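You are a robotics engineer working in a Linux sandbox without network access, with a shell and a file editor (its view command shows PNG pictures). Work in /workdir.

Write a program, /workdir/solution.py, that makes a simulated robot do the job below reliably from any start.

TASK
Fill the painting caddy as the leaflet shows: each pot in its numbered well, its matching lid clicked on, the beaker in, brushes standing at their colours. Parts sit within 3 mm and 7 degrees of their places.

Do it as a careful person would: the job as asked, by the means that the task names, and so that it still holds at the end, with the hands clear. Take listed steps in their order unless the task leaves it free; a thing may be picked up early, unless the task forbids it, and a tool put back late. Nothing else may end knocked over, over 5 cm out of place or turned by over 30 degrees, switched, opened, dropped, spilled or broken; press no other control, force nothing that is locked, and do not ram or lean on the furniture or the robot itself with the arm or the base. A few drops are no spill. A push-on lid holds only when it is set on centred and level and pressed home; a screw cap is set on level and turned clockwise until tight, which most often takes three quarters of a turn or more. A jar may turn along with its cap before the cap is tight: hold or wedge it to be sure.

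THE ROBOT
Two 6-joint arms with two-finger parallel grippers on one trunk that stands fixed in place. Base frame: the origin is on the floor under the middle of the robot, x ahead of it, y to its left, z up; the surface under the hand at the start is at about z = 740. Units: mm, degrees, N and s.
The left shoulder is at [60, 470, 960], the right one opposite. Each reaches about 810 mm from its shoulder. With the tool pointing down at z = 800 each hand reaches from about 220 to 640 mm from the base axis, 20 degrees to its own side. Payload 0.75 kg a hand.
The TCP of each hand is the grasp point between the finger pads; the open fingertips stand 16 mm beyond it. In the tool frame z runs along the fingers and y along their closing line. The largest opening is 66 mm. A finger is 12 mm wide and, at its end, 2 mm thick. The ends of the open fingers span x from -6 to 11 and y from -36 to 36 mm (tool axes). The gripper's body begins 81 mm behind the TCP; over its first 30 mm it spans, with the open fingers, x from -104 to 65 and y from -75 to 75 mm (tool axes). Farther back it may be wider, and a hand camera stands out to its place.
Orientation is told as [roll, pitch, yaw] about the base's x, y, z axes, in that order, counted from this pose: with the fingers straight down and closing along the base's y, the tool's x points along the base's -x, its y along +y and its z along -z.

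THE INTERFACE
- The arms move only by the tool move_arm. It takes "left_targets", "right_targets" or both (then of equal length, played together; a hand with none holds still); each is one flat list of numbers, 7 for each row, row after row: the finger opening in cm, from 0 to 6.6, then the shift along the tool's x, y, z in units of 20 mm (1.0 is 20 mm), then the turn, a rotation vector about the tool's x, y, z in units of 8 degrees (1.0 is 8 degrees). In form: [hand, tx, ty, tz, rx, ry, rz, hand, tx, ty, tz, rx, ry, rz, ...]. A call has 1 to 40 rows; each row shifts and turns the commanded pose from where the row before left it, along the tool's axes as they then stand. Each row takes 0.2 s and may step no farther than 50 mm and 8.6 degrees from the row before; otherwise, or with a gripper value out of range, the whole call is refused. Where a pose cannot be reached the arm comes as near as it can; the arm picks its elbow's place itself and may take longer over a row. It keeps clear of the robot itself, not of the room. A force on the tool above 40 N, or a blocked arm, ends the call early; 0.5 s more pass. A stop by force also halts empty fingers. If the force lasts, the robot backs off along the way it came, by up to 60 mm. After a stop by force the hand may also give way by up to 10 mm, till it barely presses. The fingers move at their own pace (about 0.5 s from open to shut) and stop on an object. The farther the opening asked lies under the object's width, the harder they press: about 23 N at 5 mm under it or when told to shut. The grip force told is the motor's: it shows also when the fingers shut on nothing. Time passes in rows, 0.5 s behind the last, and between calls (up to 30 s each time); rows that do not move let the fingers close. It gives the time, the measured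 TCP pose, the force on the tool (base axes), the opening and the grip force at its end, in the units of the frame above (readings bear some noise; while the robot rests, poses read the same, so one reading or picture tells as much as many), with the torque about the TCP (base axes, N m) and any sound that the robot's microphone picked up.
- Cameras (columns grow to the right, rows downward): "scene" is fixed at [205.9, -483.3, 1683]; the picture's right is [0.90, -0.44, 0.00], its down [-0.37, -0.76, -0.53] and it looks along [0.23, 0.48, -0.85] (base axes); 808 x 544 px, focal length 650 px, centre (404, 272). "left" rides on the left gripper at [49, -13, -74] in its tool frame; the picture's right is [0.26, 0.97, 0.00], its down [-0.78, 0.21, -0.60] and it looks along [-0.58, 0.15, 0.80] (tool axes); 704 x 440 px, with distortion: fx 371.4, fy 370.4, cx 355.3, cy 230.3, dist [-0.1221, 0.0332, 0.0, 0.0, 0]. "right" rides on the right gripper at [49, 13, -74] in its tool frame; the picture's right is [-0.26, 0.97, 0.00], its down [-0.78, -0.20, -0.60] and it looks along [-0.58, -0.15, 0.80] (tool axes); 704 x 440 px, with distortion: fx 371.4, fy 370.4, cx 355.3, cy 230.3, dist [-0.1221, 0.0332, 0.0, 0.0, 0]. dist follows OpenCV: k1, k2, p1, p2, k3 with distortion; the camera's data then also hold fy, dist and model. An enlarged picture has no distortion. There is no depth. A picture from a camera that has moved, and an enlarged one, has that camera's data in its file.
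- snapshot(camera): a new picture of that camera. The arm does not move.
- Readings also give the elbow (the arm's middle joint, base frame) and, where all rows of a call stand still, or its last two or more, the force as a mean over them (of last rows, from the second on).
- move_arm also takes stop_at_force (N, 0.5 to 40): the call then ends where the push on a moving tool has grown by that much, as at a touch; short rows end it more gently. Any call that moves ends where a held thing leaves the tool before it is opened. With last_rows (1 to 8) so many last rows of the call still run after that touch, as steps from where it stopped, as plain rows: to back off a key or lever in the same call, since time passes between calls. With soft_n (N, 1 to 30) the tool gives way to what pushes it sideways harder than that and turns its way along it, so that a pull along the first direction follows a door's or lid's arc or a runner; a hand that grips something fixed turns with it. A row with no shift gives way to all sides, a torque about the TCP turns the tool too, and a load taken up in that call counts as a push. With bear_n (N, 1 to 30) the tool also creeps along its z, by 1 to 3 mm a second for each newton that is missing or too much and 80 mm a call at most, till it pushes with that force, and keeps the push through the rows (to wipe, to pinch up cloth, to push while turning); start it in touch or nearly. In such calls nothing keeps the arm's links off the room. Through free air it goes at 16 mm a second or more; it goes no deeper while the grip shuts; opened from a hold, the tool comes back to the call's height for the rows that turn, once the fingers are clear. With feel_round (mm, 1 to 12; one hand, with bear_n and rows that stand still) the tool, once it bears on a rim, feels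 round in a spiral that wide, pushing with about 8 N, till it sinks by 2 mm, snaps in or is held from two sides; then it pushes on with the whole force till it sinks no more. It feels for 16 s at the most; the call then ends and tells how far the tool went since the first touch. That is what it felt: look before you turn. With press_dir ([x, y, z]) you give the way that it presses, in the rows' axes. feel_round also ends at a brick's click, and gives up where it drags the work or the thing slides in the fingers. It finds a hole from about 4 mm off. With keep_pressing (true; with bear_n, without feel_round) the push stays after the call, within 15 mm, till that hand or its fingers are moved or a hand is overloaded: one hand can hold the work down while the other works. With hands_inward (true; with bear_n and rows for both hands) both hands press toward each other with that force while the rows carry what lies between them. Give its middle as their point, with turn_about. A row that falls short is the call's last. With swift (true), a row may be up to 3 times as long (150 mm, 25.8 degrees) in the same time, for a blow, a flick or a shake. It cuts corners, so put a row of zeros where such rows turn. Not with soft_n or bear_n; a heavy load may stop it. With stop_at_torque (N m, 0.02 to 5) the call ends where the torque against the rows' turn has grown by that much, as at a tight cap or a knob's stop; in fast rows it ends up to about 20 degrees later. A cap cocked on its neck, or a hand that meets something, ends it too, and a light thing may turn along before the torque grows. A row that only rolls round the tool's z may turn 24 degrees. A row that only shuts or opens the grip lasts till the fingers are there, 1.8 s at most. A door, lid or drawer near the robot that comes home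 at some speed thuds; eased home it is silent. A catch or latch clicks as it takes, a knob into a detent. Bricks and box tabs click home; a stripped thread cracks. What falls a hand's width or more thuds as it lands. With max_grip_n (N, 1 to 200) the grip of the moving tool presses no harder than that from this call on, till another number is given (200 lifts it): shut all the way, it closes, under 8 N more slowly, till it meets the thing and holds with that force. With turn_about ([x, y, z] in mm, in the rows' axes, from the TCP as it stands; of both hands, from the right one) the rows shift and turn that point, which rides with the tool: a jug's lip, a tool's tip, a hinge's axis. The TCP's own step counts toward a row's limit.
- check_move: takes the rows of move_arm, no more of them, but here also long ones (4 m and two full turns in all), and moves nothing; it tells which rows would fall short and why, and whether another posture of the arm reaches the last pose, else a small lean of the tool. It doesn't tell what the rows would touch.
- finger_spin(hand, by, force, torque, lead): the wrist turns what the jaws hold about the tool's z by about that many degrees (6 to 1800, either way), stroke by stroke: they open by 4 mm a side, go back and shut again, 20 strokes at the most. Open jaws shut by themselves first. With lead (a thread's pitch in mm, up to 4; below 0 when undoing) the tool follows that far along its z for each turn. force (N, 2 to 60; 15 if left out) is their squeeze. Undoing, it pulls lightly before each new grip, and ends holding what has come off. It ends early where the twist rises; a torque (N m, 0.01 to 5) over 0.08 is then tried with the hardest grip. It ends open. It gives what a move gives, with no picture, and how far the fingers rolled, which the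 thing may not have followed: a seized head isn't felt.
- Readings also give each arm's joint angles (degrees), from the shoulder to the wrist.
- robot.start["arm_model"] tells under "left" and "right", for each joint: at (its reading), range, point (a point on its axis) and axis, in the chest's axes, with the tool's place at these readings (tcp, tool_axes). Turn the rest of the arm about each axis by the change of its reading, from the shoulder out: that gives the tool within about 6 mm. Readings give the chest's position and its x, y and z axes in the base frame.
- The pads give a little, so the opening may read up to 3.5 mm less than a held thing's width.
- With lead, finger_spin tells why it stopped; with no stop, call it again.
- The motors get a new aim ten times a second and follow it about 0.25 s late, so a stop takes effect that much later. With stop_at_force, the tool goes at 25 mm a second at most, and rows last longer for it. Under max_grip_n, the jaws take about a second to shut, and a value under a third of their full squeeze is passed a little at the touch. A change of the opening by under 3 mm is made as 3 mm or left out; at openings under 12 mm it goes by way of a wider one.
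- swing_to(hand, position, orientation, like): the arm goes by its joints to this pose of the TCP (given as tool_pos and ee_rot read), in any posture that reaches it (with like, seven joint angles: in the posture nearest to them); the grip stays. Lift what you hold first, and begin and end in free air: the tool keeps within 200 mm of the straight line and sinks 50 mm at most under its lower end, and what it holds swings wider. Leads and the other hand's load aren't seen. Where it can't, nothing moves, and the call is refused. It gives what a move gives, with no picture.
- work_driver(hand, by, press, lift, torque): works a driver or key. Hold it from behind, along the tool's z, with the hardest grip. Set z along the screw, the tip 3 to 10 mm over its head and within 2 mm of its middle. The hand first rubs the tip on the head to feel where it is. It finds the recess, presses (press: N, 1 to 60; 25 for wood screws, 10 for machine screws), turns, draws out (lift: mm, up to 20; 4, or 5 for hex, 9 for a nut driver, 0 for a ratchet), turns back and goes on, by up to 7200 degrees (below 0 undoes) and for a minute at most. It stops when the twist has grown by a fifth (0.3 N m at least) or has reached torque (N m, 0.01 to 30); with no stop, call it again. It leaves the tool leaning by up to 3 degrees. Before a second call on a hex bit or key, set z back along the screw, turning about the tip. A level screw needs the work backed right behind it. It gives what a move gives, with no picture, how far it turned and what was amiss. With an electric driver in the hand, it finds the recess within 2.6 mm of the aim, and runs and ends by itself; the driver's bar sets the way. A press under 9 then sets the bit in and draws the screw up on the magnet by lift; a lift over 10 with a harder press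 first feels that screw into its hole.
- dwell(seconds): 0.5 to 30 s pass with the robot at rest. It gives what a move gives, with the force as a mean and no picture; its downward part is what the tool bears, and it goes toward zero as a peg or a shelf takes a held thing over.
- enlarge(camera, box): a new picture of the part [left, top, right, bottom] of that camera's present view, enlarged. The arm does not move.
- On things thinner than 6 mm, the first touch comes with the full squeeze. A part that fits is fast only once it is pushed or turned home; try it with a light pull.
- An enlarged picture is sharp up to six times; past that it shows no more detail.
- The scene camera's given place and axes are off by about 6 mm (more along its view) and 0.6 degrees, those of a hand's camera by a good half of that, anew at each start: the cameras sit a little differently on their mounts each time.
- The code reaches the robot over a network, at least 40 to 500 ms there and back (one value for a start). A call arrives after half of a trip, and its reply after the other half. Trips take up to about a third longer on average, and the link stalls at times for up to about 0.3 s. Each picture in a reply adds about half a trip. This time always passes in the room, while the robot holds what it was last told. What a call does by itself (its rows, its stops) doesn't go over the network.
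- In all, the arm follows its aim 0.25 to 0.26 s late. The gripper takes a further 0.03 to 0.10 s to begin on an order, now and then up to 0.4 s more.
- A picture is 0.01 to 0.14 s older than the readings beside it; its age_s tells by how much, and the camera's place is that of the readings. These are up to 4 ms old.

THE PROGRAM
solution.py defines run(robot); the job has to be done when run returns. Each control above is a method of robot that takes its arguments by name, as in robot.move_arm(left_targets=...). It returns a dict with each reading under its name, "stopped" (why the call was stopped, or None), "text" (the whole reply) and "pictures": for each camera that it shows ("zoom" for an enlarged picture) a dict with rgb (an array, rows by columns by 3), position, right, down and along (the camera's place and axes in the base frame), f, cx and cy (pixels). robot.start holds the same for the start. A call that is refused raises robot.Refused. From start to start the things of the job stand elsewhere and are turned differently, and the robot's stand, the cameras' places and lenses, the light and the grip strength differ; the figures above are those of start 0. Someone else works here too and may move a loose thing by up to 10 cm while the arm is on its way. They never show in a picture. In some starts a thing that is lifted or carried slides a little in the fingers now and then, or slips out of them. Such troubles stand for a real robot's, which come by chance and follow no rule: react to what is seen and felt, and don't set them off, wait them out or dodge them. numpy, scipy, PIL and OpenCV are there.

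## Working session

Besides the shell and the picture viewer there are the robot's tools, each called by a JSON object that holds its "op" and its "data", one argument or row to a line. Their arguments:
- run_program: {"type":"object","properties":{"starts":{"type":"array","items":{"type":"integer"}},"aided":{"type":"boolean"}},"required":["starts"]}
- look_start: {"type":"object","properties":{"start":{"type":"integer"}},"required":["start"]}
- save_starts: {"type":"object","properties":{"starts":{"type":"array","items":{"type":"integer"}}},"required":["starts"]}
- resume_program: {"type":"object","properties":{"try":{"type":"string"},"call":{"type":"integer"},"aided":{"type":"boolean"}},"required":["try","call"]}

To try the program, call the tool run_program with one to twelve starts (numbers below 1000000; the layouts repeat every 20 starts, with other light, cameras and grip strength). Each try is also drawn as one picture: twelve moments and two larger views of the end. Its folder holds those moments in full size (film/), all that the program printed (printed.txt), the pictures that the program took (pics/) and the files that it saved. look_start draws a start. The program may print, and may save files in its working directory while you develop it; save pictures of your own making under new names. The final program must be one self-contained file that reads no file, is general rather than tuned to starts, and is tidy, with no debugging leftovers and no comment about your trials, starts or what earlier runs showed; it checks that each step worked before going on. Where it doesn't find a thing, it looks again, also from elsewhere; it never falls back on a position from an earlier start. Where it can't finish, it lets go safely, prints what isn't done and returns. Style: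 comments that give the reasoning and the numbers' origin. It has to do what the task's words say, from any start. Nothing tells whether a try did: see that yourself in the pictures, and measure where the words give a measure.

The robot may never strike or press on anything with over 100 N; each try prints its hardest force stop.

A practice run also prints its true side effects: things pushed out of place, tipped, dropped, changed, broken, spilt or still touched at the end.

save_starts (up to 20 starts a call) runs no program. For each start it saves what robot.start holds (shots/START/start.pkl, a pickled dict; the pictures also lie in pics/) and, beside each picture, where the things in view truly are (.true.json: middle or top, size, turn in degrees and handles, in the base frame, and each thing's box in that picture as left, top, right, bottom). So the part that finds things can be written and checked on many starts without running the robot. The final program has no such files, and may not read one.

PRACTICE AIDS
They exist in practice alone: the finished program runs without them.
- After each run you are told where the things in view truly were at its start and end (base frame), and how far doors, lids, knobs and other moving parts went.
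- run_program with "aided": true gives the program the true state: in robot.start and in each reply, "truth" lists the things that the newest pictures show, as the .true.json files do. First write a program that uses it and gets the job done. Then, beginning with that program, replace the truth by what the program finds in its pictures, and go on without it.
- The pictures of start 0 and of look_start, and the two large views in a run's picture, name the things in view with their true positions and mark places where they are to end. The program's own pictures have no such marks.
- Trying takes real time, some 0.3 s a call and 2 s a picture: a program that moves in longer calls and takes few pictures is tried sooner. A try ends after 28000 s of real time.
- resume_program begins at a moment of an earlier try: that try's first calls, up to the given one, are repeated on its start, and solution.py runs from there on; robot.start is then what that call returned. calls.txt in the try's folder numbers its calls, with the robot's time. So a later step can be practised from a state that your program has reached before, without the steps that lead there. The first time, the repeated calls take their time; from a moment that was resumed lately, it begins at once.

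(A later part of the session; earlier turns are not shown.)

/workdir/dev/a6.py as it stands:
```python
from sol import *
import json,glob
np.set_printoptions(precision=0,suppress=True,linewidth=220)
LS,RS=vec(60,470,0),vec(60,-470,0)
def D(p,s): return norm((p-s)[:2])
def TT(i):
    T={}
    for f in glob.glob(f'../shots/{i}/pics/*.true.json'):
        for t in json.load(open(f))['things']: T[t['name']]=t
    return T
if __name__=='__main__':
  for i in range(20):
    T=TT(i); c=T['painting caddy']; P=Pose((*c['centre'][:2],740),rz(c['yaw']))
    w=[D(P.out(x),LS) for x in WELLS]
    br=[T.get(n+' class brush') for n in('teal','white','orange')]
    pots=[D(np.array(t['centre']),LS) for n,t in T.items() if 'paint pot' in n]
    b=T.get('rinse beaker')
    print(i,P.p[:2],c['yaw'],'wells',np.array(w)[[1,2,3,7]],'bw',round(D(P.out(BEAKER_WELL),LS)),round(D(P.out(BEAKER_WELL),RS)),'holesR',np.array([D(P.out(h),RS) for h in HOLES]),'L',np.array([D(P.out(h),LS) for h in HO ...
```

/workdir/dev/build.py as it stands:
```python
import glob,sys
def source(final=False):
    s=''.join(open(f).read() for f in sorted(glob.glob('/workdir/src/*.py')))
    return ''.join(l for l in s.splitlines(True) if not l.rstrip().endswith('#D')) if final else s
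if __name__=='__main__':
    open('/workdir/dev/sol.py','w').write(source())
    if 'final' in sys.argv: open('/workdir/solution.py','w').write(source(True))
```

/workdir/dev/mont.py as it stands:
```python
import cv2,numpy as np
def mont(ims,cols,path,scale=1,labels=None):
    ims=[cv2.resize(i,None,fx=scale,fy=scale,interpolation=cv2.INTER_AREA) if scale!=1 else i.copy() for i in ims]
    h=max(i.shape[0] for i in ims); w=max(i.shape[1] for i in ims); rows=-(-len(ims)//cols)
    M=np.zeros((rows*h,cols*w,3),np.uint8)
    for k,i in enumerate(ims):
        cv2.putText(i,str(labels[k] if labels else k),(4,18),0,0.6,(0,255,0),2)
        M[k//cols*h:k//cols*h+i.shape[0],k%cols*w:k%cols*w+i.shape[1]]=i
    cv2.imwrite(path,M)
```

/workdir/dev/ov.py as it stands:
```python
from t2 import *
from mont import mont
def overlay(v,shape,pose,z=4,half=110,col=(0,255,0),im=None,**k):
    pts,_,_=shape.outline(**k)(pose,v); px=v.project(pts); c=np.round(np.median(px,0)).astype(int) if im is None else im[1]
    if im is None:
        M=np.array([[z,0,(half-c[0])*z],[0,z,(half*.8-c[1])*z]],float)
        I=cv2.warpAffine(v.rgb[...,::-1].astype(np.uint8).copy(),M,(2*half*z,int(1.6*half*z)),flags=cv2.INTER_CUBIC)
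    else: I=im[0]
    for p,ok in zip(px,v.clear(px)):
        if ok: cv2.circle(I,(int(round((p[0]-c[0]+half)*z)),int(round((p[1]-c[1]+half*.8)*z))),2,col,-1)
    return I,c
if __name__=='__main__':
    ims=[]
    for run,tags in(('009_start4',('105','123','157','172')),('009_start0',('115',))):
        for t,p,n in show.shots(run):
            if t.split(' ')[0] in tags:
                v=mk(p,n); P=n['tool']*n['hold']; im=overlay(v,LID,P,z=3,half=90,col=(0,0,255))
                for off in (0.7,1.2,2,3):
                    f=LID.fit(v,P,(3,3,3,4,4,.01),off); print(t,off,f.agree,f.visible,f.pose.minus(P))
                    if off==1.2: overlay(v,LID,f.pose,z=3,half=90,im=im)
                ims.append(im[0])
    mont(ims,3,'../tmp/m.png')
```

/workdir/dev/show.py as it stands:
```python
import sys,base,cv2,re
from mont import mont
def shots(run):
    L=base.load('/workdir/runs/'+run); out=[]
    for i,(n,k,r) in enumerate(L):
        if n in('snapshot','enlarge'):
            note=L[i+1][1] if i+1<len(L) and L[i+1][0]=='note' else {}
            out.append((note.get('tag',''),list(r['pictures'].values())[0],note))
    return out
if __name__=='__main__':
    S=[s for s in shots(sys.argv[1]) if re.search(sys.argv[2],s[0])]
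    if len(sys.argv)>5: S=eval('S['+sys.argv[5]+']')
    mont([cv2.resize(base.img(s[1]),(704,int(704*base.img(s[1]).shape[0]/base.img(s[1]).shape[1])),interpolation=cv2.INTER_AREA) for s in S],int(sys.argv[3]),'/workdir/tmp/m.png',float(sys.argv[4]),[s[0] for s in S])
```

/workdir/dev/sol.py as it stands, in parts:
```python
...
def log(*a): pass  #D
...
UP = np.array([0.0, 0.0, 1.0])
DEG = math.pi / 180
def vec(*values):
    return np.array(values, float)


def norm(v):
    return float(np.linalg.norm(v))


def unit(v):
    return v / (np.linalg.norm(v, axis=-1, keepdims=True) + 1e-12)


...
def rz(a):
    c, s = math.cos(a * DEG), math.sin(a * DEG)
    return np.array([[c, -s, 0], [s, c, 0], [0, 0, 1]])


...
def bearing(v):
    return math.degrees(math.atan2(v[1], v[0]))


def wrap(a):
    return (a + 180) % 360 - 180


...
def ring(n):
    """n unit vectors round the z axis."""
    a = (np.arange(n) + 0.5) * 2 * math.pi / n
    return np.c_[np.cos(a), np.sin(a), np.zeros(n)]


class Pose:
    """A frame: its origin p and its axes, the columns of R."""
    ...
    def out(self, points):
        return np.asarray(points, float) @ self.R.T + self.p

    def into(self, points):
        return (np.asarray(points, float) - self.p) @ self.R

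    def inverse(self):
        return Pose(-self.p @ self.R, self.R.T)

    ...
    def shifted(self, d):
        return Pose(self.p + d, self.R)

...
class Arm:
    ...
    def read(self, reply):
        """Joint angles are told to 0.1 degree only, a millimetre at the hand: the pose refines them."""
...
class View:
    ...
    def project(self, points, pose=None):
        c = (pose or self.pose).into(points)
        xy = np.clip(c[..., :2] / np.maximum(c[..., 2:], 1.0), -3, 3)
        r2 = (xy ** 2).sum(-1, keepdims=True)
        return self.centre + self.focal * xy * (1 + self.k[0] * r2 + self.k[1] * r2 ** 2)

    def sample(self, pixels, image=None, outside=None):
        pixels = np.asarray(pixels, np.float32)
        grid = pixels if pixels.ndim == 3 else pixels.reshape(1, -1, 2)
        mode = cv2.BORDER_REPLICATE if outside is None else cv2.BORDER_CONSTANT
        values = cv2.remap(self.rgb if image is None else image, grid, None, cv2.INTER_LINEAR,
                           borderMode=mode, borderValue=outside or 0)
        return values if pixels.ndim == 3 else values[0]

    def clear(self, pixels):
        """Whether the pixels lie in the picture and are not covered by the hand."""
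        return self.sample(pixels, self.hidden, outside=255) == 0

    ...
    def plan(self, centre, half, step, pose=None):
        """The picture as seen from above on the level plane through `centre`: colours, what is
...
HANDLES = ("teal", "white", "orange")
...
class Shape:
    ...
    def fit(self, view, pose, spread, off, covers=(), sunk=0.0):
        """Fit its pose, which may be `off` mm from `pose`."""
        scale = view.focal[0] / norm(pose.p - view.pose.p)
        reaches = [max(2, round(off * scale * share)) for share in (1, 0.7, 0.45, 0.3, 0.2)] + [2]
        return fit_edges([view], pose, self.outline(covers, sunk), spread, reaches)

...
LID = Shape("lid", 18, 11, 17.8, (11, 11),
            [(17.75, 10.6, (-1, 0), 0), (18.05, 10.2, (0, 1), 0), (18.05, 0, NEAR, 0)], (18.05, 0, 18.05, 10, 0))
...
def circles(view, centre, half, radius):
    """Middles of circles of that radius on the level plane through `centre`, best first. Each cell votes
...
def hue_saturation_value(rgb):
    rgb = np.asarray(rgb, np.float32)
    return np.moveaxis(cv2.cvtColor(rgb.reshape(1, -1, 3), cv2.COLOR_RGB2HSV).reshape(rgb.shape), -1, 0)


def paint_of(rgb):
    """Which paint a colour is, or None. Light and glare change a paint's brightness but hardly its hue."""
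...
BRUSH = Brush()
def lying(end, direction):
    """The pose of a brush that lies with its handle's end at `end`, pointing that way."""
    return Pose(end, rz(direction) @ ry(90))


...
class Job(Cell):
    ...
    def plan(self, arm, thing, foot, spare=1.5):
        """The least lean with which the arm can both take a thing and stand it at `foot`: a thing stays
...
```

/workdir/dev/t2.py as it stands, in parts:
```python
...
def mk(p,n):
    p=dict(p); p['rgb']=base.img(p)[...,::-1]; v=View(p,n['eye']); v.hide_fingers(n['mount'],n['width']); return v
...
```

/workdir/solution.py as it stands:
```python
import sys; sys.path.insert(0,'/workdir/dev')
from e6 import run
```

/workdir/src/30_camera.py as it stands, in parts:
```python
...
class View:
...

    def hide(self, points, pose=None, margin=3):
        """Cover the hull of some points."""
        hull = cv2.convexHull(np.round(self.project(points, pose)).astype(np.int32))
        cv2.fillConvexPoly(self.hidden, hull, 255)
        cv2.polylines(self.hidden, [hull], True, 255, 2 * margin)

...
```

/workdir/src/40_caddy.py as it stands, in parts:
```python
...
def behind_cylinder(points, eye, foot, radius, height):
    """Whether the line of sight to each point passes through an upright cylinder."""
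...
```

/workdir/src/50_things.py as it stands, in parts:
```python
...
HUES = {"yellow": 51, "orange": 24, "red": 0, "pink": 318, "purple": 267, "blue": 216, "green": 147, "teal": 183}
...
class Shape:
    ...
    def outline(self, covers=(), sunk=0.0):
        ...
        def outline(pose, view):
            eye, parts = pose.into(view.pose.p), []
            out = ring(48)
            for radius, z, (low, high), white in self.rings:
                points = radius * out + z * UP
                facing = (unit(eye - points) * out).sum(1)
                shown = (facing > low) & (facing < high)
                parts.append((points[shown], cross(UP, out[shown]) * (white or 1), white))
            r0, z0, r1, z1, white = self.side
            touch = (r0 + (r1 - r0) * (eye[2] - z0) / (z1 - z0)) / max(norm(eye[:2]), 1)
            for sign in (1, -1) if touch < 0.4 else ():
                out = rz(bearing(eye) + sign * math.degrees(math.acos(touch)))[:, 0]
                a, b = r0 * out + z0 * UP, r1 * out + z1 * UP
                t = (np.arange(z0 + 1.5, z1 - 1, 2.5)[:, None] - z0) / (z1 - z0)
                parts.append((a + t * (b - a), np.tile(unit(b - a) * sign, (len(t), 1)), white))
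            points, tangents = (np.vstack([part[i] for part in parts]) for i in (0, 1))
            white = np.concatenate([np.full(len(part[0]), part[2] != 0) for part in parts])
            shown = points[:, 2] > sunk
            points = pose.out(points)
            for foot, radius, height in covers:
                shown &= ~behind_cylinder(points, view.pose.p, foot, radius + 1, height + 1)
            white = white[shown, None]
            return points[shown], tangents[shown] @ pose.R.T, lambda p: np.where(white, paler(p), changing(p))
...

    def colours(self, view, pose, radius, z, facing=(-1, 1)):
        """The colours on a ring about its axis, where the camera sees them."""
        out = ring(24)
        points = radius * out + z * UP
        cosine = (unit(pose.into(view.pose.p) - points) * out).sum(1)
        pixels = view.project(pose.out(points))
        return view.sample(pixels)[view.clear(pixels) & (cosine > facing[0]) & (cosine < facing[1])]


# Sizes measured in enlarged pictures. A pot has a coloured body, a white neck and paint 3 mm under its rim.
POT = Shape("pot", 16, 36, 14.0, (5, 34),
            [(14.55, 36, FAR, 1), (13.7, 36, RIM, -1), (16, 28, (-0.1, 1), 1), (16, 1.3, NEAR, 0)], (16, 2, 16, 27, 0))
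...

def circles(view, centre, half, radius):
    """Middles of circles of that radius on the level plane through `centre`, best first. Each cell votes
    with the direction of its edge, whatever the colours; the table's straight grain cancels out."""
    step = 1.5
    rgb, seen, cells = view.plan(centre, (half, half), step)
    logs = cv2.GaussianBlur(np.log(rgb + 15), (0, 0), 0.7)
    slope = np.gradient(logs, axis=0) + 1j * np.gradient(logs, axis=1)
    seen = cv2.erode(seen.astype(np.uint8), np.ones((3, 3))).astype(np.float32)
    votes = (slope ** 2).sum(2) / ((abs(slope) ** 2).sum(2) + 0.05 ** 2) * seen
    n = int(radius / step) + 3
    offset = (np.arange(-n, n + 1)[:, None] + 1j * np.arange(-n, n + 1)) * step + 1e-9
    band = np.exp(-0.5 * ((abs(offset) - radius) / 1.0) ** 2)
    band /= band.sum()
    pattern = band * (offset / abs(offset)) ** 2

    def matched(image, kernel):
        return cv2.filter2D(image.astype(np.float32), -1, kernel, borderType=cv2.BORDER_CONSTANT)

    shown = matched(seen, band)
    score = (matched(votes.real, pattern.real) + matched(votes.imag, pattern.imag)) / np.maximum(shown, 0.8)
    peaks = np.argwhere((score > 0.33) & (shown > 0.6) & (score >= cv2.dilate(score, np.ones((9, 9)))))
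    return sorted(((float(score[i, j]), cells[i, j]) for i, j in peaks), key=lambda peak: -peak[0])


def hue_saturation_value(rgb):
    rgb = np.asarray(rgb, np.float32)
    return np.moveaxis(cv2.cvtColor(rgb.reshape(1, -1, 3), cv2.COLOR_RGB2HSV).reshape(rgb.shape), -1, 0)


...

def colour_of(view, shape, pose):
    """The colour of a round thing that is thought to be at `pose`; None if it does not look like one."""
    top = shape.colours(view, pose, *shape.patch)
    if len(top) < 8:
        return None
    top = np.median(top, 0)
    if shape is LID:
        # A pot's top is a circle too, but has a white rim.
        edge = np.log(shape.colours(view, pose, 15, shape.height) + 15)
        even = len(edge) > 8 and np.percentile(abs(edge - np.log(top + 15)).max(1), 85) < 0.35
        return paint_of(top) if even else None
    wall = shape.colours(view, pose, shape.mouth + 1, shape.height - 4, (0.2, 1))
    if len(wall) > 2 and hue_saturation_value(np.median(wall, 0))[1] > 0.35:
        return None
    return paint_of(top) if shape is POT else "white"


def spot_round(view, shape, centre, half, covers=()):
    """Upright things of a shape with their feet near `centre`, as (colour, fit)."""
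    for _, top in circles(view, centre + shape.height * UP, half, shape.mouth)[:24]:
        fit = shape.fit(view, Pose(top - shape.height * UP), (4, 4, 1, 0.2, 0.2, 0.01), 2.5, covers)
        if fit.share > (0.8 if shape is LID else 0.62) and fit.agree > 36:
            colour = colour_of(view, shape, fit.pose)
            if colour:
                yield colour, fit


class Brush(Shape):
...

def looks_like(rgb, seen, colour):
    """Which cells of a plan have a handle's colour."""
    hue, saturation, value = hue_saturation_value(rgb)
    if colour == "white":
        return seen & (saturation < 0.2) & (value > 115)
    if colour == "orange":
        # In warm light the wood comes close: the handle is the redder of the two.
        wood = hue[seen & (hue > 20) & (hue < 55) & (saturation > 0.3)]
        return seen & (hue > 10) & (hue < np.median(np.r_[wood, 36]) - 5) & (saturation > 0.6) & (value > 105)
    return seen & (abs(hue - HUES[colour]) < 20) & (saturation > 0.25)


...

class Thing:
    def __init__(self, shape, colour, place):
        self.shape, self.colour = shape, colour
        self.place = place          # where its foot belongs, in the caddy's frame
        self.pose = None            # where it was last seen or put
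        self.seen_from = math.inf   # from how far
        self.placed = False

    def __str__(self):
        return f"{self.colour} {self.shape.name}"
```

View /workdir/tmp/m.png

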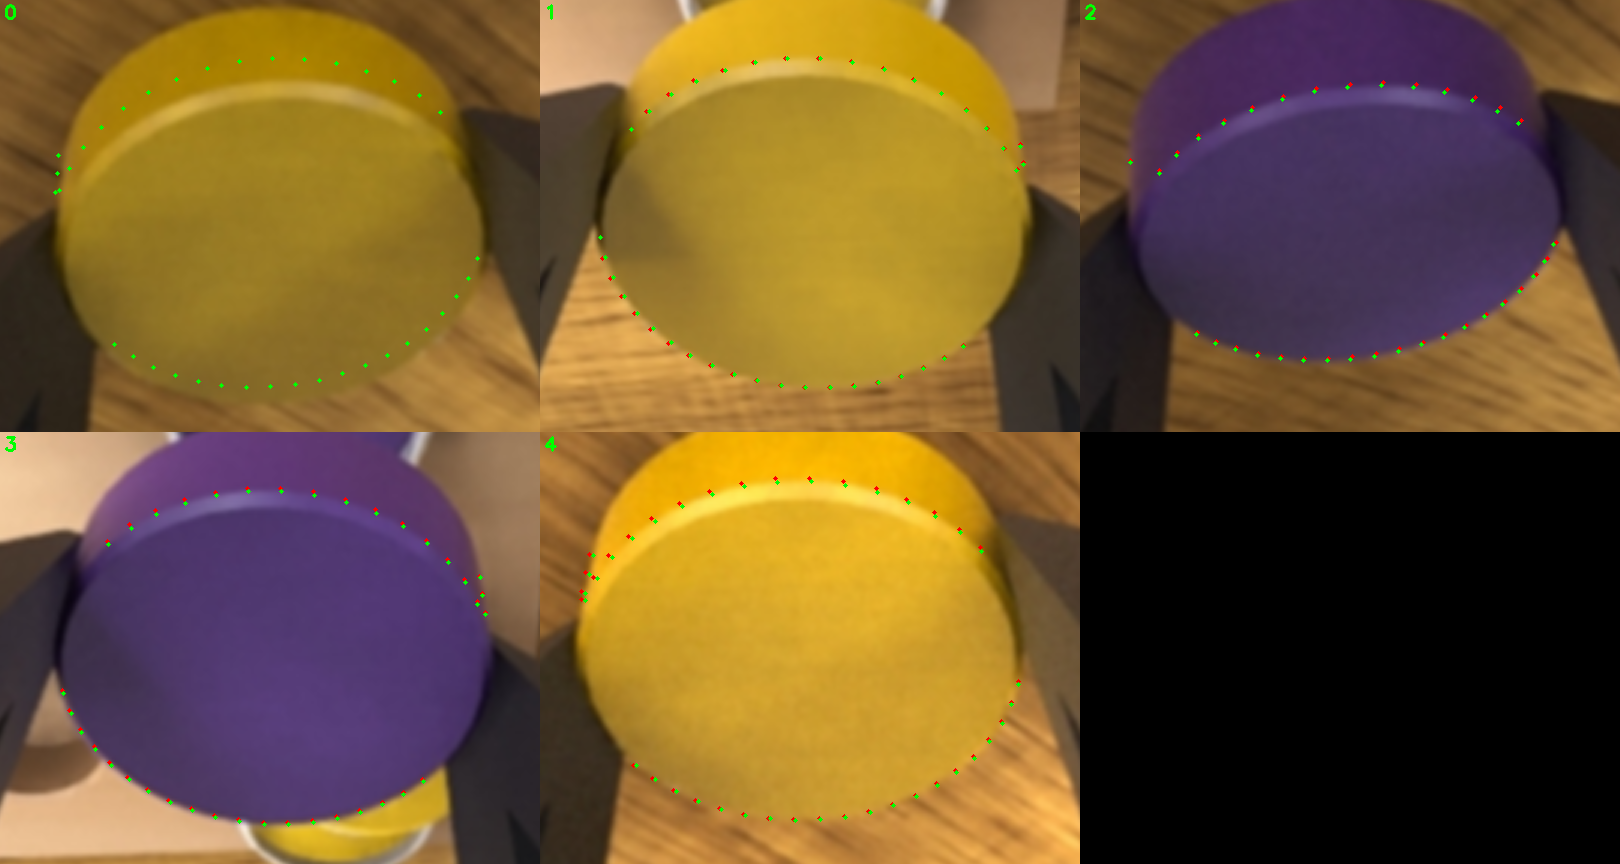

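```bash
cd /workdir/dev; python3 - <<'E'
p='/workdir/src/50_things.py'; s=open(p).read()
s=s.replace("""            shown = points[:, 2] > sunk
            points = pose.out(points)
            for foot, radius, height in covers:
                shown &= ~behind_cylinder(points, view.pose.p, foot, radius + 1, height + 1)
            white""","""            shown = points[:, 2] >= sunk
            points = pose.out(points)
            for foot, radius, height in covers:
                shown &= ~behind_cylinder(points, view.pose.p, foot, radius + 1, height + 1)
            white""")
s=s.replace("""        edge = np.log(shape.colours(view, pose, 15, shape.height) + 15)
        even = len(edge) > 8 and np.percentile(abs(edge - np.log(top + 15)).max(1), 85) < 0.35""","""        edge = np.log(shape.colours(view, pose, 15, shape.height) + 60)
        even = len(edge) > 8 and np.percentile(abs(edge - np.log(top + 60)).max(1), 85) < 0.3""")
open(p,'w').write(s)
E
python3 build.py; python3 ov.py; cat t5.py; python3 t5.py 2>&1 | tail -40
```

```text
105 set_down 0.7 9 54 [-0.07  0.71 -0.04  2.31  1.38  0.  ]
105 set_down 1.2 17 54 [-0.19  0.3   1.67  1.17 -2.47  0.01]
105 set_down 2 44 52 [ 0.79  0.91  1.1   0.12  0.18 -0.  ]
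105 set_down 3 44 52 [0.76 0.91 1.14 0.18 0.22 0.  ]
123 put_in 0.7 49 53 [ 0.35  0.   -0.44  0.07 -0.03  0.  ]
123 put_in 1.2 49 53 [ 0.31 -0.   -0.4   0.04  0.02 -0.  ]
123 put_in 2 49 53 [ 0.33  0.01 -0.42  0.15  0.   -0.  ]
123 put_in 3 27 54 [-0.61 -0.09  0.9  -3.03  3.39 -0.  ]
157 set_down 0.7 51 52 [0.29 0.09 0.05 0.09 0.05 0.  ]
157 set_down 1.2 51 52 [0.24 0.03 0.1  0.04 0.09 0.  ]
157 set_down 2 51 52 [0.3  0.1  0.04 0.11 0.03 0.  ]
157 set_down 3 51 52 [0.24 0.02 0.11 0.03 0.14 0.  ]
172 put_in 0.7 52 54 [ 0.14  0.02  0.14 -0.2   0.19 -0.  ]
172 put_in 1.2 52 54 [ 0.13  0.02  0.14 -0.13  0.18  0.  ]
172 put_in 2 52 54 [ 0.14  0.02  0.14 -0.13  0.18  0.  ]
172 put_in 3 48 55 [ 0.14  0.03  0.15 -0.12  0.19  0.  ]
115 set_down 0.7 50 55 [ 0.34  0.52 -0.39  0.28 -0.06 -0.  ]
115 set_down 1.2 50 55 [ 0.35  0.53 -0.41  0.28 -0.08  0.  ]
115 set_down 2 50 55 [ 0.34  0.53 -0.39  0.33 -0.05  0.  ]
115 set_down 3 50 55 [ 0.34  0.53 -0.39  0.29 -0.11  0.  ]
from t2 import *
for d in sorted(glob.glob('../runs/008_*')):
    run=d.split('/')[-1]; last=base.load(d)[-1][1]; T=last['T']; C=last['final']; c=T['painting caddy']; P=Pose((*c['centre'][:2],740),rz(c['yaw']))
    W={n:C.out(P.into(t['centre'])) for n,t in T.items()}; t0=time.time(); lids={}; bad=[]; br=[]; ok=set()
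    for k,(t,p,n) in enumerate(show.shots(run)):
        if t in('cal','leaflet') and k not in(4,9): continue
        v=mk(p,n); ctr=vec(560,(330 if n['side']=='left' else -200),740)
        for sh in(POT,LID,BEAKER):
            for col,f in spot_round(v,sh,ctr,330):
                top=f.pose.p+sh.height*UP; e=v.pose.p; at=top+(e-top)*(770-top[2])/(e[2]-top[2])
                if (abs(C.into(at)[:2])<(160,75)).all(): continue
                nm={'pot':col+' paint pot','lid':col+' pot lid','beaker':'rinse beaker'}[sh.name]
                if sh is LID: lids.setdefault(col,[]).append(f.pose.p[:2])
                if nm in W and norm((W[nm]-f.pose.p)[:2])>10: bad.append((k,nm,f.pose.p.round(),f.agree,f.visible))
                else: ok.add(nm)
        if n['side']=='right':
            for col in HANDLES:
                f=spot_brush(v,col,vec(560,-300,756),300); nm=col+' class brush'
                if f: br.append('%s%d:%.0f,%.1f,%d'%(col[0],k,norm((f.pose.out((0,0,80))-W[nm])[:2]),wrap(bearing(f.pose.axis)-T[nm]['yaw']-90),f.share*100))
    print(run,len(ok),'lids',{c:(len(p),int(np.ptp(p,axis=0).max())) for c,p in lids.items()},'bad',bad,'\n   ',*br,round(time.time()-t0))
008_start22 13 lids {'orange': (2, 1), 'pink': (2, 0), 'green': (2, 1), 'purple': (2, 0), 'yellow': (1, 0)} bad [] 
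    t21:3,-0.2,92 o21:3,-0.1,98 8
008_start23 16 lids {'orange': (2, 0), 'black': (1, 0), 'blue': (2, 0), 'pink': (2, 0), 'green': (2, 0), 'yellow': (1, 0), 'purple': (1, 0)} bad [] 
    o21:3,-0.3,95 9
008_start25 16 lids {'orange': (3, 2), 'green': (3, 2), 'blue': (2, 1), 'yellow': (2, 1), 'pink': (3, 2), 'purple': (3, 1), 'red': (1, 0)} bad [] 
    t19:4,-0.2,97 w19:3,-0.3,100 o19:4,-0.3,96 t20:3,-0.2,100 o20:3,-0.3,94 t21:3,-0.2,100 w21:1,-0.0,90 o21:3,-0.2,100 11
008_start26 16 lids {'orange': (3, 2), 'black': (2, 673), 'pink': (4, 1), 'purple': (3, 1), 'green': (2, 1), 'blue': (1, 0), 'yellow': (2, 1), 'red': (1, 0)} bad [] 
    o19:2,0.8,100 t20:2,0.9,95 w20:2,0.9,93 o20:1,0.9,94 t21:2,1.3,97 o21:2,1.2,98 10
008_start27 14 lids {'pink': (3, 1), 'green': (4, 3), 'red': (2, 1), 'black': (4, 2), 'purple': (3, 1), 'blue': (1, 0), 'yellow': (2, 1)} bad [] 
    w18:4,-0.8,94 8
008_start29 16 lids {'pink': (3, 2), 'green': (2, 1), 'purple': (2, 1), 'blue': (1, 0), 'yellow': (1, 0), 'red': (1, 0), 'orange': (1, 0)} bad [] 
    t21:2,0.4,95 9
008_start30 15 lids {'orange': (2, 4), 'blue': (2, 2), 'purple': (3, 2), 'green': (3, 3), 'pink': (2, 3), 'red': (1, 0), 'yellow': (1, 0)} bad [] 
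    o19:1,0.1,100 t21:5,0.2,95 w21:2,0.2,100 o21:2,0.1,98 9
008_start31 15 lids {'orange': (2, 0), 'blue': (2, 2), 'pink': (3, 2), 'purple': (3, 2), 'green': (2, 2), 'red': (1, 0)} bad [] 
    w18:11,0.1,88 o21:8,0.1,95 9
008_start33 16 lids {'pink': (2, 2), 'green': (4, 2), 'black': (2, 377), 'yellow': (3, 561), 'red': (2, 1), 'orange': (1, 0), 'purple': (3, 3), 'blue': (1, 0)} bad [(16, 'yellow pot lid', array([655., 254., 740.]), 63, 76)] 
    o19:4,0.6,100 t22:2,0.3,97 9
008_start39 17 lids {'red': (1, 0), 'pink': (4, 1), 'green': (3, 1), 'orange': (2, 1), 'purple': (1, 0), 'blue': (1, 0), 'yellow': (2, 1), 'black': (1, 0)} bad [] 
    o21:6,-0.7,97 9
```

```bash
cd /workdir/dev; cat > t8.py <<'E'
from t2 import *
from mont import mont
out=[];ims=[]
for run in [d.split('/')[-1] for d in sorted(glob.glob('../runs/00[89]_*'))]:
    for k,(t,p,n) in enumerate(show.shots(run)):
        if not n or t.split(' ')[-1] in('cal','leaflet','calibrate','discover_caddy','put_in','set_down','check'): continue
        v=mk(p,n); ctr=vec(560,(330 if n['side']=='left' else -200),740)
        if 'hover' in t: ctr=n['tool'].out((0,0,80))*(1,1,0)+(0,0,740)
        for _,top in circles(v,ctr+11*UP,330 if 'hover' not in t else 120,17.8)[:24]:
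            f=LID.fit(v,Pose(top-11*UP),(4,4,1,.2,.2,.01),2.5)
            if f.share>.7 and f.agree>36:
                e=v.pose.p; at=top+(e-top)*(770-top[2])/(e[2]-top[2])
                if (abs(n['caddy'].into(at)[:2])<(160,75)).all() or unit(e-top)[2]<.42: continue
                P=np.vstack([ring(m)*r+11*UP for r,m in((4,8),(8,16),(11,24),(13,24),(15,32))]); px=v.project(f.pose.out(P)); ok=v.clear(px)
                c=v.sample(px)[ok]; L=np.log(c+40); A=np.c_[P[ok,:2],np.ones(ok.sum())]
                d=abs(L-A@np.linalg.lstsq(A,L,rcond=None)[0]).max(1)
                out.append((np.percentile(d,95),f.share,run,k,paint_of(np.median(c,0))))
                c0=v.project(top); r=int(30*371/norm(top-e))
                ims.append(cv2.resize(cv2.getRectSubPix(v.rgb[...,::-1].astype(np.uint8),(2*r,2*r),tuple(map(float,c0))),(80,80)))
o=np.argsort([-x[0] for x in out]); print(len(out))
mont([ims[i] for i in o[:100]],20,'../tmp/m.png',1.0,['%d %d'%(out[i][0]*100,out[i][1]*100) for i in o[:100]])
print(np.percentile([x[1] for x in out if x[0]<.12],[0,1,3,10,25,50]))
E
python3 t8.py
```

```text
Traceback (most recent call last):
  File "/workdir/dev/t8.py", line 8, in <module>
    if 'hover' in t: ctr=n['tool'].out((0,0,80))*(1,1,0)+(0,0,740)
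                         ~^^^^^^^^
KeyError: 'tool'
```

View /workdir/tmp/m.png

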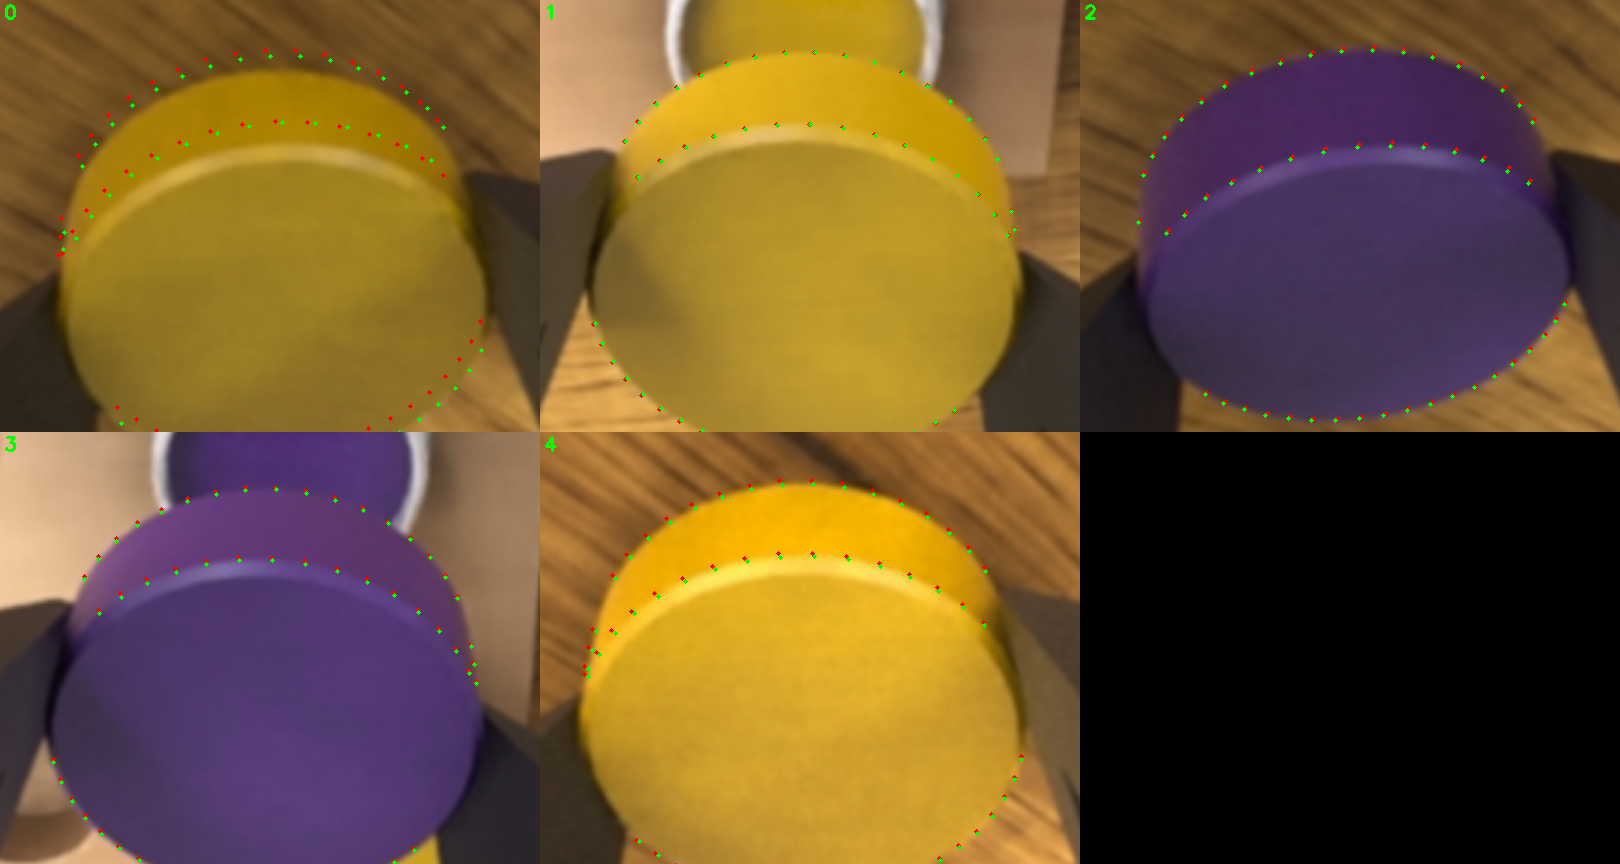

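```bash
cd /workdir/dev; sed -i "s/n\['tool'\].out((0,0,80))/(n['eye']*n['mount'].inverse()).out((0,0,80))/" t8.py; python3 t8.py
```

```text
283
[0.7  0.83 0.88 0.91 0.94 0.96]
```

View /workdir/tmp/m.png

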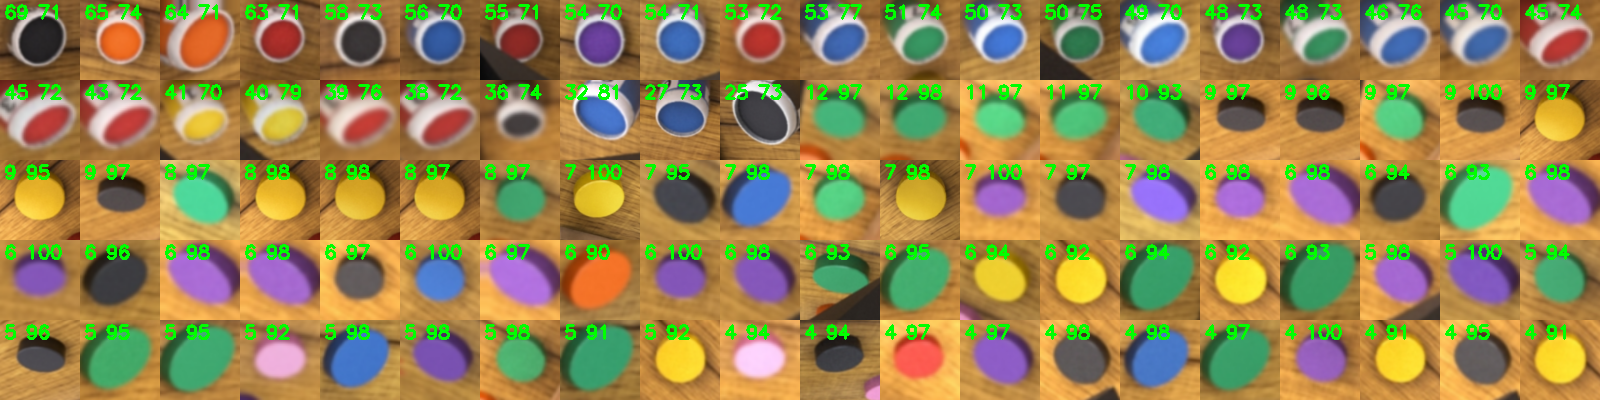

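```bash
cd /workdir/dev; python3 show.py 009_start0 '^(39|41|43|45|47|49|51|53|55) ' 3 0.75
```

```text
(no output)
```

View /workdir/tmp/m.png

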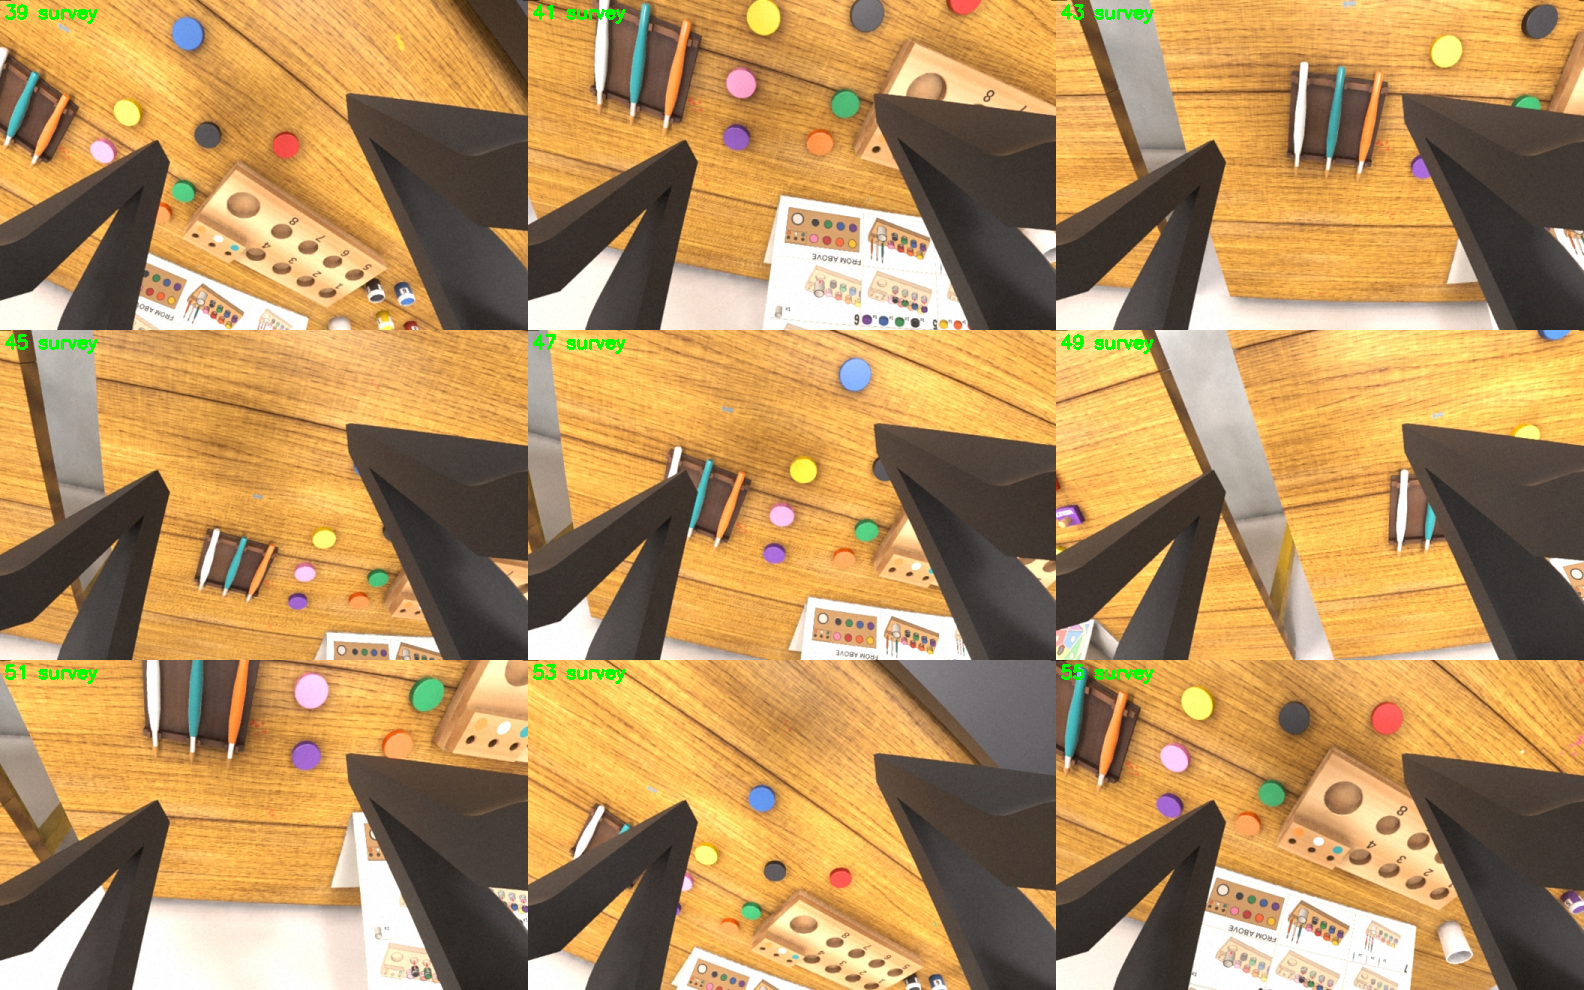

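```bash
cd /workdir/dev; cat > t9.py <<'E'
from t2 import *
from a6 import TT
np.set_printoptions(precision=2,suppress=True,linewidth=200)
for run in [d.split('/')[-1] for d in sorted(glob.glob('../runs/00[89]_*'))]:
    T=TT(int(run.split('start')[1])%20); c=T['painting caddy']; P=Pose((*c['centre'][:2],740),rz(c['yaw']))
    res={}
    for k,(t,p,n) in enumerate(show.shots(run)):
        if not n or n['side']!='right' or 'survey' not in t: continue
        v=mk(p,n); rgb,seen,_=v.plan(vec(560,-300,740),(200,200),4); h,s,val=hue_saturation_value(rgb)
        w=seen&(h>20)&(h<55)&(s>.3)
        for col in HANDLES:
            b=T[col+' class brush']; B=n['caddy']*P.inverse()*lying(np.array(b['centre'])-80*rz(b['yaw']+90)[:,0],b['yaw']+90)
            f=BRUSH.fit(v,B,(6,6,1.5,.5,.5,4),5)
            if f.share>.85 and f.agree>55:
                px=v.project(f.pose.out(np.arange(10,115,4)[:,None]*UP)); x=hue_saturation_value(np.median(v.sample(px)[v.clear(px)],0))
                res.setdefault(col,[]).append('%d/%.2f/%d'%tuple(x)+(' [%d/%.2f]'%(np.median(h[w]),np.median(s[w])) if col=='orange' else ''))
    print(run,*[c+': '+' '.join(r[:3]) for c,r in sorted(res.items())],sep=' | ')
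E
python3 t9.py
```

```text
008_start22 | orange: 28/0.65/248 [36/0.61] | teal: 187/0.67/185
008_start23 | orange: 25/0.78/250 [33/0.65]
008_start25 | orange: 25/0.64/253 [32/0.63] 25/0.77/239 [32/0.64] 26/0.75/249 [33/0.64] | teal: 187/0.57/177 187/0.66/161 187/0.66/169 | white: 220/0.00/254 274/0.02/243 269/0.02/253
008_start26 | orange: 26/0.79/229 [35/0.62] 26/0.80/204 [34/0.64] 25/0.79/214 [35/0.64] | teal: 184/0.65/135 184/0.66/126 184/0.65/131 | white: 165/0.02/196
008_start27 | white: 214/0.03/243
008_start29 | orange: 31/0.70/254 [34/0.66] | teal: 180/0.61/178
008_start30 | orange: 26/0.51/239 [35/0.62] 28/0.68/236 [36/0.62] | teal: 186/0.68/176 | white: 199/0.06/253
008_start31 | orange: 27/0.75/251 [36/0.63] | teal: 187/0.56/170 | white: 206/0.03/239
008_start33 | orange: 31/0.68/253 [39/0.52] | teal: 189/0.68/204
008_start39 | orange: 28/0.68/236 [36/0.60]
009_start0 | orange: 33/0.65/254 [34/0.65] 30/0.67/254 [33/0.66] 32/0.68/254 [33/0.65] | teal: 181/0.59/191 180/0.59/184 179/0.56/169 | white: 54/0.00/254 57/0.01/254 100/0.00/253
009_start4 | orange: 27/0.71/238 [35/0.62] 27/0.63/245 [34/0.62] 27/0.69/240 [35/0.63] | teal: 185/0.59/167 186/0.65/172 185/0.65/182 | white: 40/0.01/235 61/0.01/239 64/0.01/239
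```

```bash
cd /workdir/dev; python3 - <<'E'
p='/workdir/src/50_things.py'; s=open(p).read()
a=s.index('def circles('); b=s.index('def hue_saturation_value')
s=s[:a]+'''def edge_votes(view, centre, half, step, faint):
    """The edges on the level plane through `centre`, whatever the colours: for each cell a complex number
    with twice the angle of the edge's normal. Its size nears 1 for contrasts well over `faint`."""
    rgb, seen, cells = view.plan(centre, (half, half), step)
    logs = cv2.GaussianBlur(np.log(rgb + 15), (0, 0), 0.7)
    slope = np.gradient(logs, axis=0) + 1j * np.gradient(logs, axis=1)
    seen = cv2.erode(seen.astype(np.uint8), np.ones((3, 3))).astype(np.float32)
    return (slope ** 2).sum(2) / ((abs(slope) ** 2).sum(2) + faint ** 2) * seen, seen, cells


def offsets(reach, step):
    """The cells of a square pattern, as complex offsets from its middle."""
    n = np.arange(-math.ceil(reach / step), math.ceil(reach / step) + 1)
    return (n[:, None] + 1j * n) * step + 1e-9


def matched(image, pattern):
    return cv2.filter2D(image.astype(np.float32), -1, pattern, borderType=cv2.BORDER_CONSTANT)


def peaks(score, least):
    """The cells where a score is highest in its neighbourhood, best first."""
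    found = np.argwhere((score > least) & (score >= cv2.dilate(score, np.ones((9, 9)))))
    return sorted(map(tuple, found), key=lambda cell: -score[cell])


def circles(view, centre, half, radius):
    """Middles of circles of that radius, best first. The table's straight grain cancels out in them."""
    votes, seen, cells = edge_votes(view, centre, half, 1.5, 0.05)
    offset = offsets(radius + 3, 1.5)
    band = np.exp(-0.5 * (abs(offset) - radius) ** 2)
    band /= band.sum()
    pattern, shown = band * (offset / abs(offset)) ** 2, matched(seen, band)
    score = (matched(votes.real, pattern.real) + matched(votes.imag, pattern.imag)) / np.maximum(shown, 0.8)
    return [cells[cell] for cell in peaks(score * (shown > 0.6), 0.33)]


'''+s[b:]
s=s.replace("for _, top in circles(view, centre + shape.height * UP, half, shape.mouth)[:24]:","for top in circles(view, centre + shape.height * UP, half, shape.mouth)[:24]:")
a=s.index('def colour_of('); b=s.index('def spot_round')
s=s[:a]+'''def colour_of(view, shape, pose):
    """The colour of a thing that is thought to be at `pose`; None if it does not look like one."""
    points = np.arange(10, 115, 4)[:, None] * UP if shape is BRUSH else ring(24) * shape.patch[0] + shape.patch[1] * UP
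    colours = view.colours(pose.out(points))[0]
    if len(colours) < 8:
        return None
    colour = np.median(colours, 0)
    if shape is BRUSH:
        return handle_of(colour)
    if shape is LID:
        # A pot's top is a circle too, but has a white rim. Apart from a slope of the light, a lid's top is
        # even to 12 %, a pot's uneven by 25 % or more.
        points = np.vstack([ring(2 * radius) * radius for radius in (4, 8, 11, 13, 15)]) + shape.height * UP
        colours, shown = view.colours(pose.out(points))
        logs, slope = np.log(colours + 40), points[shown]
        uneven = abs(logs - slope @ np.linalg.lstsq(slope, logs, rcond=None)[0]).max(1)
        return paint_of(colour) if np.percentile(uneven, 95) < 0.18 else None
    # Under the rim, pots and the beaker are white.
    out = ring(24)
    points = (shape.mouth + 1) * out + (shape.height - 4) * UP
    wall = view.colours(pose.out(points[(unit(pose.into(view.pose.p) - points) * out).sum(1) > 0.2]))[0]
    if len(wall) > 2 and hue_saturation_value(np.median(wall, 0))[1] > 0.35:
        return None
    return paint_of(colour) if shape is POT else "white"


'''+s[b:]
s=s.replace('''def colour_of(''','''def handle_of(rgb):
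    """Which handle's colour this is, or None."""
    hue, saturation, value = hue_saturation_value(rgb)
    if saturation < 0.2:
        return "white" if value > 115 else None
    if abs(hue - HUES["teal"]) < 25:
        return "teal"
    return "orange" if 10 < hue < 38 and saturation > 0.45 and value > 120 else None


def colour_of(''')
s=s.replace("fit.share > (0.8 if shape is LID else 0.62)","fit.share > (0.78 if shape is LID else 0.62)")
a=s.index('    def colours(self, view, pose, radius'); b=s.index('# Sizes measured in enlarged pictures. A pot')
s=s[:a].rstrip()+'\n\n\n'+s[b:]
a=s.index('def looks_like'); b=s.index('class Thing')
s=s[:a]+'''def spot_brushes(view, centre, half):
    """Lying brushes with their axes at the height of `centre`, as (colour, fit). A handle shows as two
    edges side by side that are stronger than what runs beside them, as the table's grain does."""
    votes, _, cells = edge_votes(view, centre, half, 2.0, 0.15)
    scores, directions = [], range(0, 180, 4)
    for direction in directions:
        heading = np.exp(1j * direction * DEG)
        offset = offsets(60, 2.0) / heading
        running, sides = -(votes / heading ** 2).real, []
        for across in (offset.imag, -offset.imag):
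            edge, beside = (np.exp(-0.5 * ((across - at) / 1.3) ** 2) * (abs(offset.real) < 56) for at in (5.5, 11.5))
            sides.append(matched(running, edge / edge.sum() - beside / beside.sum()))
        scores.append(np.minimum(*sides))
    found = []
    for cell in peaks(np.max(scores, 0), 0.15)[:10]:
        middle, direction = cells[cell], directions[np.argmax([score[cell] for score in scores])]
        if any(norm(pose.into(middle)[:2]) < 8 for pose in found):
            continue
        # The handle is nearly the same both ways round; only the fitted edges tell its ends apart.
        fits = [BRUSH.fit(view, lying(middle - (61 + more) * rz(way)[:, 0], way), (8, 8, 1.5, 0.5, 0.5, 4), 4)
                for way in (direction, direction + 180) for more in (0, 12, -12)]
        fit = max(fits, key=lambda f: f.agree)
        colour = colour_of(view, BRUSH, fit.pose)
        if fit.share > 0.84 and fit.agree > 55 and colour:
            found.append(fit.pose)
            yield colour, fit


'''+s[b:]
open(p,'w').write(s)
p='/workdir/src/30_camera.py'; s=open(p).read()
s=s.replace('''    def hide(self, points''','''    def colours(self, points):
        """The colours at those of the points that are in sight, and which these are."""
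        if not len(points):
            return np.zeros((0, 3)), np.zeros(0, bool)
        pixels = self.project(points)
        shown = self.clear(pixels)
        return self.sample(pixels)[shown], shown

    def hide(self, points''')
open(p,'w').write(s)
E
python3 build.py; cat > t10.py <<'E'
from t2 import *
from a6 import TT
for run in [d.split('/')[-1] for d in sorted(glob.glob('../runs/00[89]_*'))]:
    T=TT(int(run.split('start')[1])%20); c=T['painting caddy']; P=Pose((*c['centre'][:2],740),rz(c['yaw'])); br=[]; t0=time.time(); nv=0
    for k,(t,p,n) in enumerate(show.shots(run)):
        if not n or 'survey' not in t: continue
        v=mk(p,n); nv+=1
        for col,f in spot_brushes(v,vec(560,-300 if n['side']=='right' else 300,756),300):
            b=T[col+' class brush']; W=n['caddy'].out(P.into(b['centre']))
            br.append('%s%d:%.0f,%.1f,%d'%(col[0],k,norm((f.pose.out((0,0,80))-W)[:2]),wrap(bearing(f.pose.axis)-b['yaw']-90),f.share*100))
    print(run,*br,round((time.time()-t0)/nv,1))
E
python3 t10.py
```

```text
008_start22 o21:7,-0.1,89 t21:5,-0.2,91 1.4
008_start23 o21:3,-0.3,96 1.3
008_start25 w19:3,-0.3,100 t19:4,-0.2,97 o19:4,-0.3,96 o20:3,-0.3,94 w20:4,-0.3,100 t21:9,-0.2,96 w21:3,-0.2,98 o21:9,-0.2,95 1.4
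008_start26 t19:8,0.9,87 o19:2,0.8,98 o20:2,0.9,95 w20:2,0.9,92 t20:2,0.9,94 t21:6,1.2,95 o21:5,1.3,90 1.3
008_start27 w18:4,-0.8,94 1.4
008_start29 o21:5,0.3,91 1.3
008_start30 t21:5,0.1,97 w21:2,0.2,100 o21:2,0.1,100 1.4
008_start31 w18:5,0.1,100 t18:4,0.2,95 o21:3,0.2,98 1.3
008_start33 o19:4,0.6,100 1.3
008_start39 o21:6,-0.7,97 1.4
009_start0 t17:6,0.1,95 o17:6,0.1,96 o18:3,0.1,100 t18:2,0.0,96 w18:2,0.1,97 t19:2,0.1,100 w19:1,0.0,91 t20:6,0.1,100 w20:1,0.0,100 o21:4,0.1,92 t21:4,-0.0,100 w22:2,-0.1,100 o23:3,-0.1,96 w24:1,-0.1,98 t25:5,0.4,84 o25:4,0.0,92 1.2
009_start4 o17:5,0.5,96 t19:5,0.4,100 o19:1,0.3,94 w19:5,0.3,100 t20:7,0.6,100 o20:3,0.4,100 w20:4,0.3,100 o21:4,0.5,100 w21:4,0.4,100 w22:4,0.3,100 w24:4,0.4,100 1.2
```

```bash
cd /workdir/dev; cat > t11.py <<'E'
from ov import *
ims=[]
for run,ks in(('009_start0',(18,)),('008_start25',(21,)),('008_start26',(19,))):
  for k,(t,p,n) in enumerate(show.shots(run)):
    if k in ks:
        v=mk(p,n)
        for col,f in spot_brushes(v,vec(560,-300,756),300):
            print(run,col,[ (d,BRUSH.fit(v,f.pose.shifted(d*f.pose.axis),(8,8,1.5,.5,.5,4),2).agree) for d in range(-12,13,3)])
            ims.append(overlay(v,BRUSH,f.pose,z=3,half=110)[0])
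mont(ims,3,'../tmp/m.png',.8)
E
python3 t11.py
```

```text
009_start0 orange [(-12, 76), (-9, 76), (-6, 82), (-3, 82), (0, 91), (3, 91), (6, 91), (9, 89), (12, 84)]
009_start0 teal [(-12, 78), (-9, 88), (-6, 88), (-3, 77), (0, 88), (3, 88), (6, 88), (9, 80), (12, 70)]
009_start0 white [(-12, 69), (-9, 69), (-6, 69), (-3, 69), (0, 69), (3, 69), (6, 69), (9, 69), (12, 69)]
008_start25 teal [(-12, 81), (-9, 91), (-6, 91), (-3, 91), (0, 88), (3, 88), (6, 88), (9, 88), (12, 88)]
008_start25 white [(-12, 71), (-9, 72), (-6, 75), (-3, 78), (0, 78), (3, 78), (6, 70), (9, 71), (12, 70)]
008_start25 orange [(-12, 84), (-9, 84), (-6, 91), (-3, 91), (0, 87), (3, 87), (6, 86), (9, 87), (12, 86)]
008_start26 teal [(-12, 45), (-9, 63), (-6, 63), (-3, 64), (0, 64), (3, 57), (6, 64), (9, 65), (12, 63)]
008_start26 orange [(-12, 68), (-9, 68), (-6, 68), (-3, 72), (0, 72), (3, 72), (6, 61), (9, 64), (12, 59)]
```

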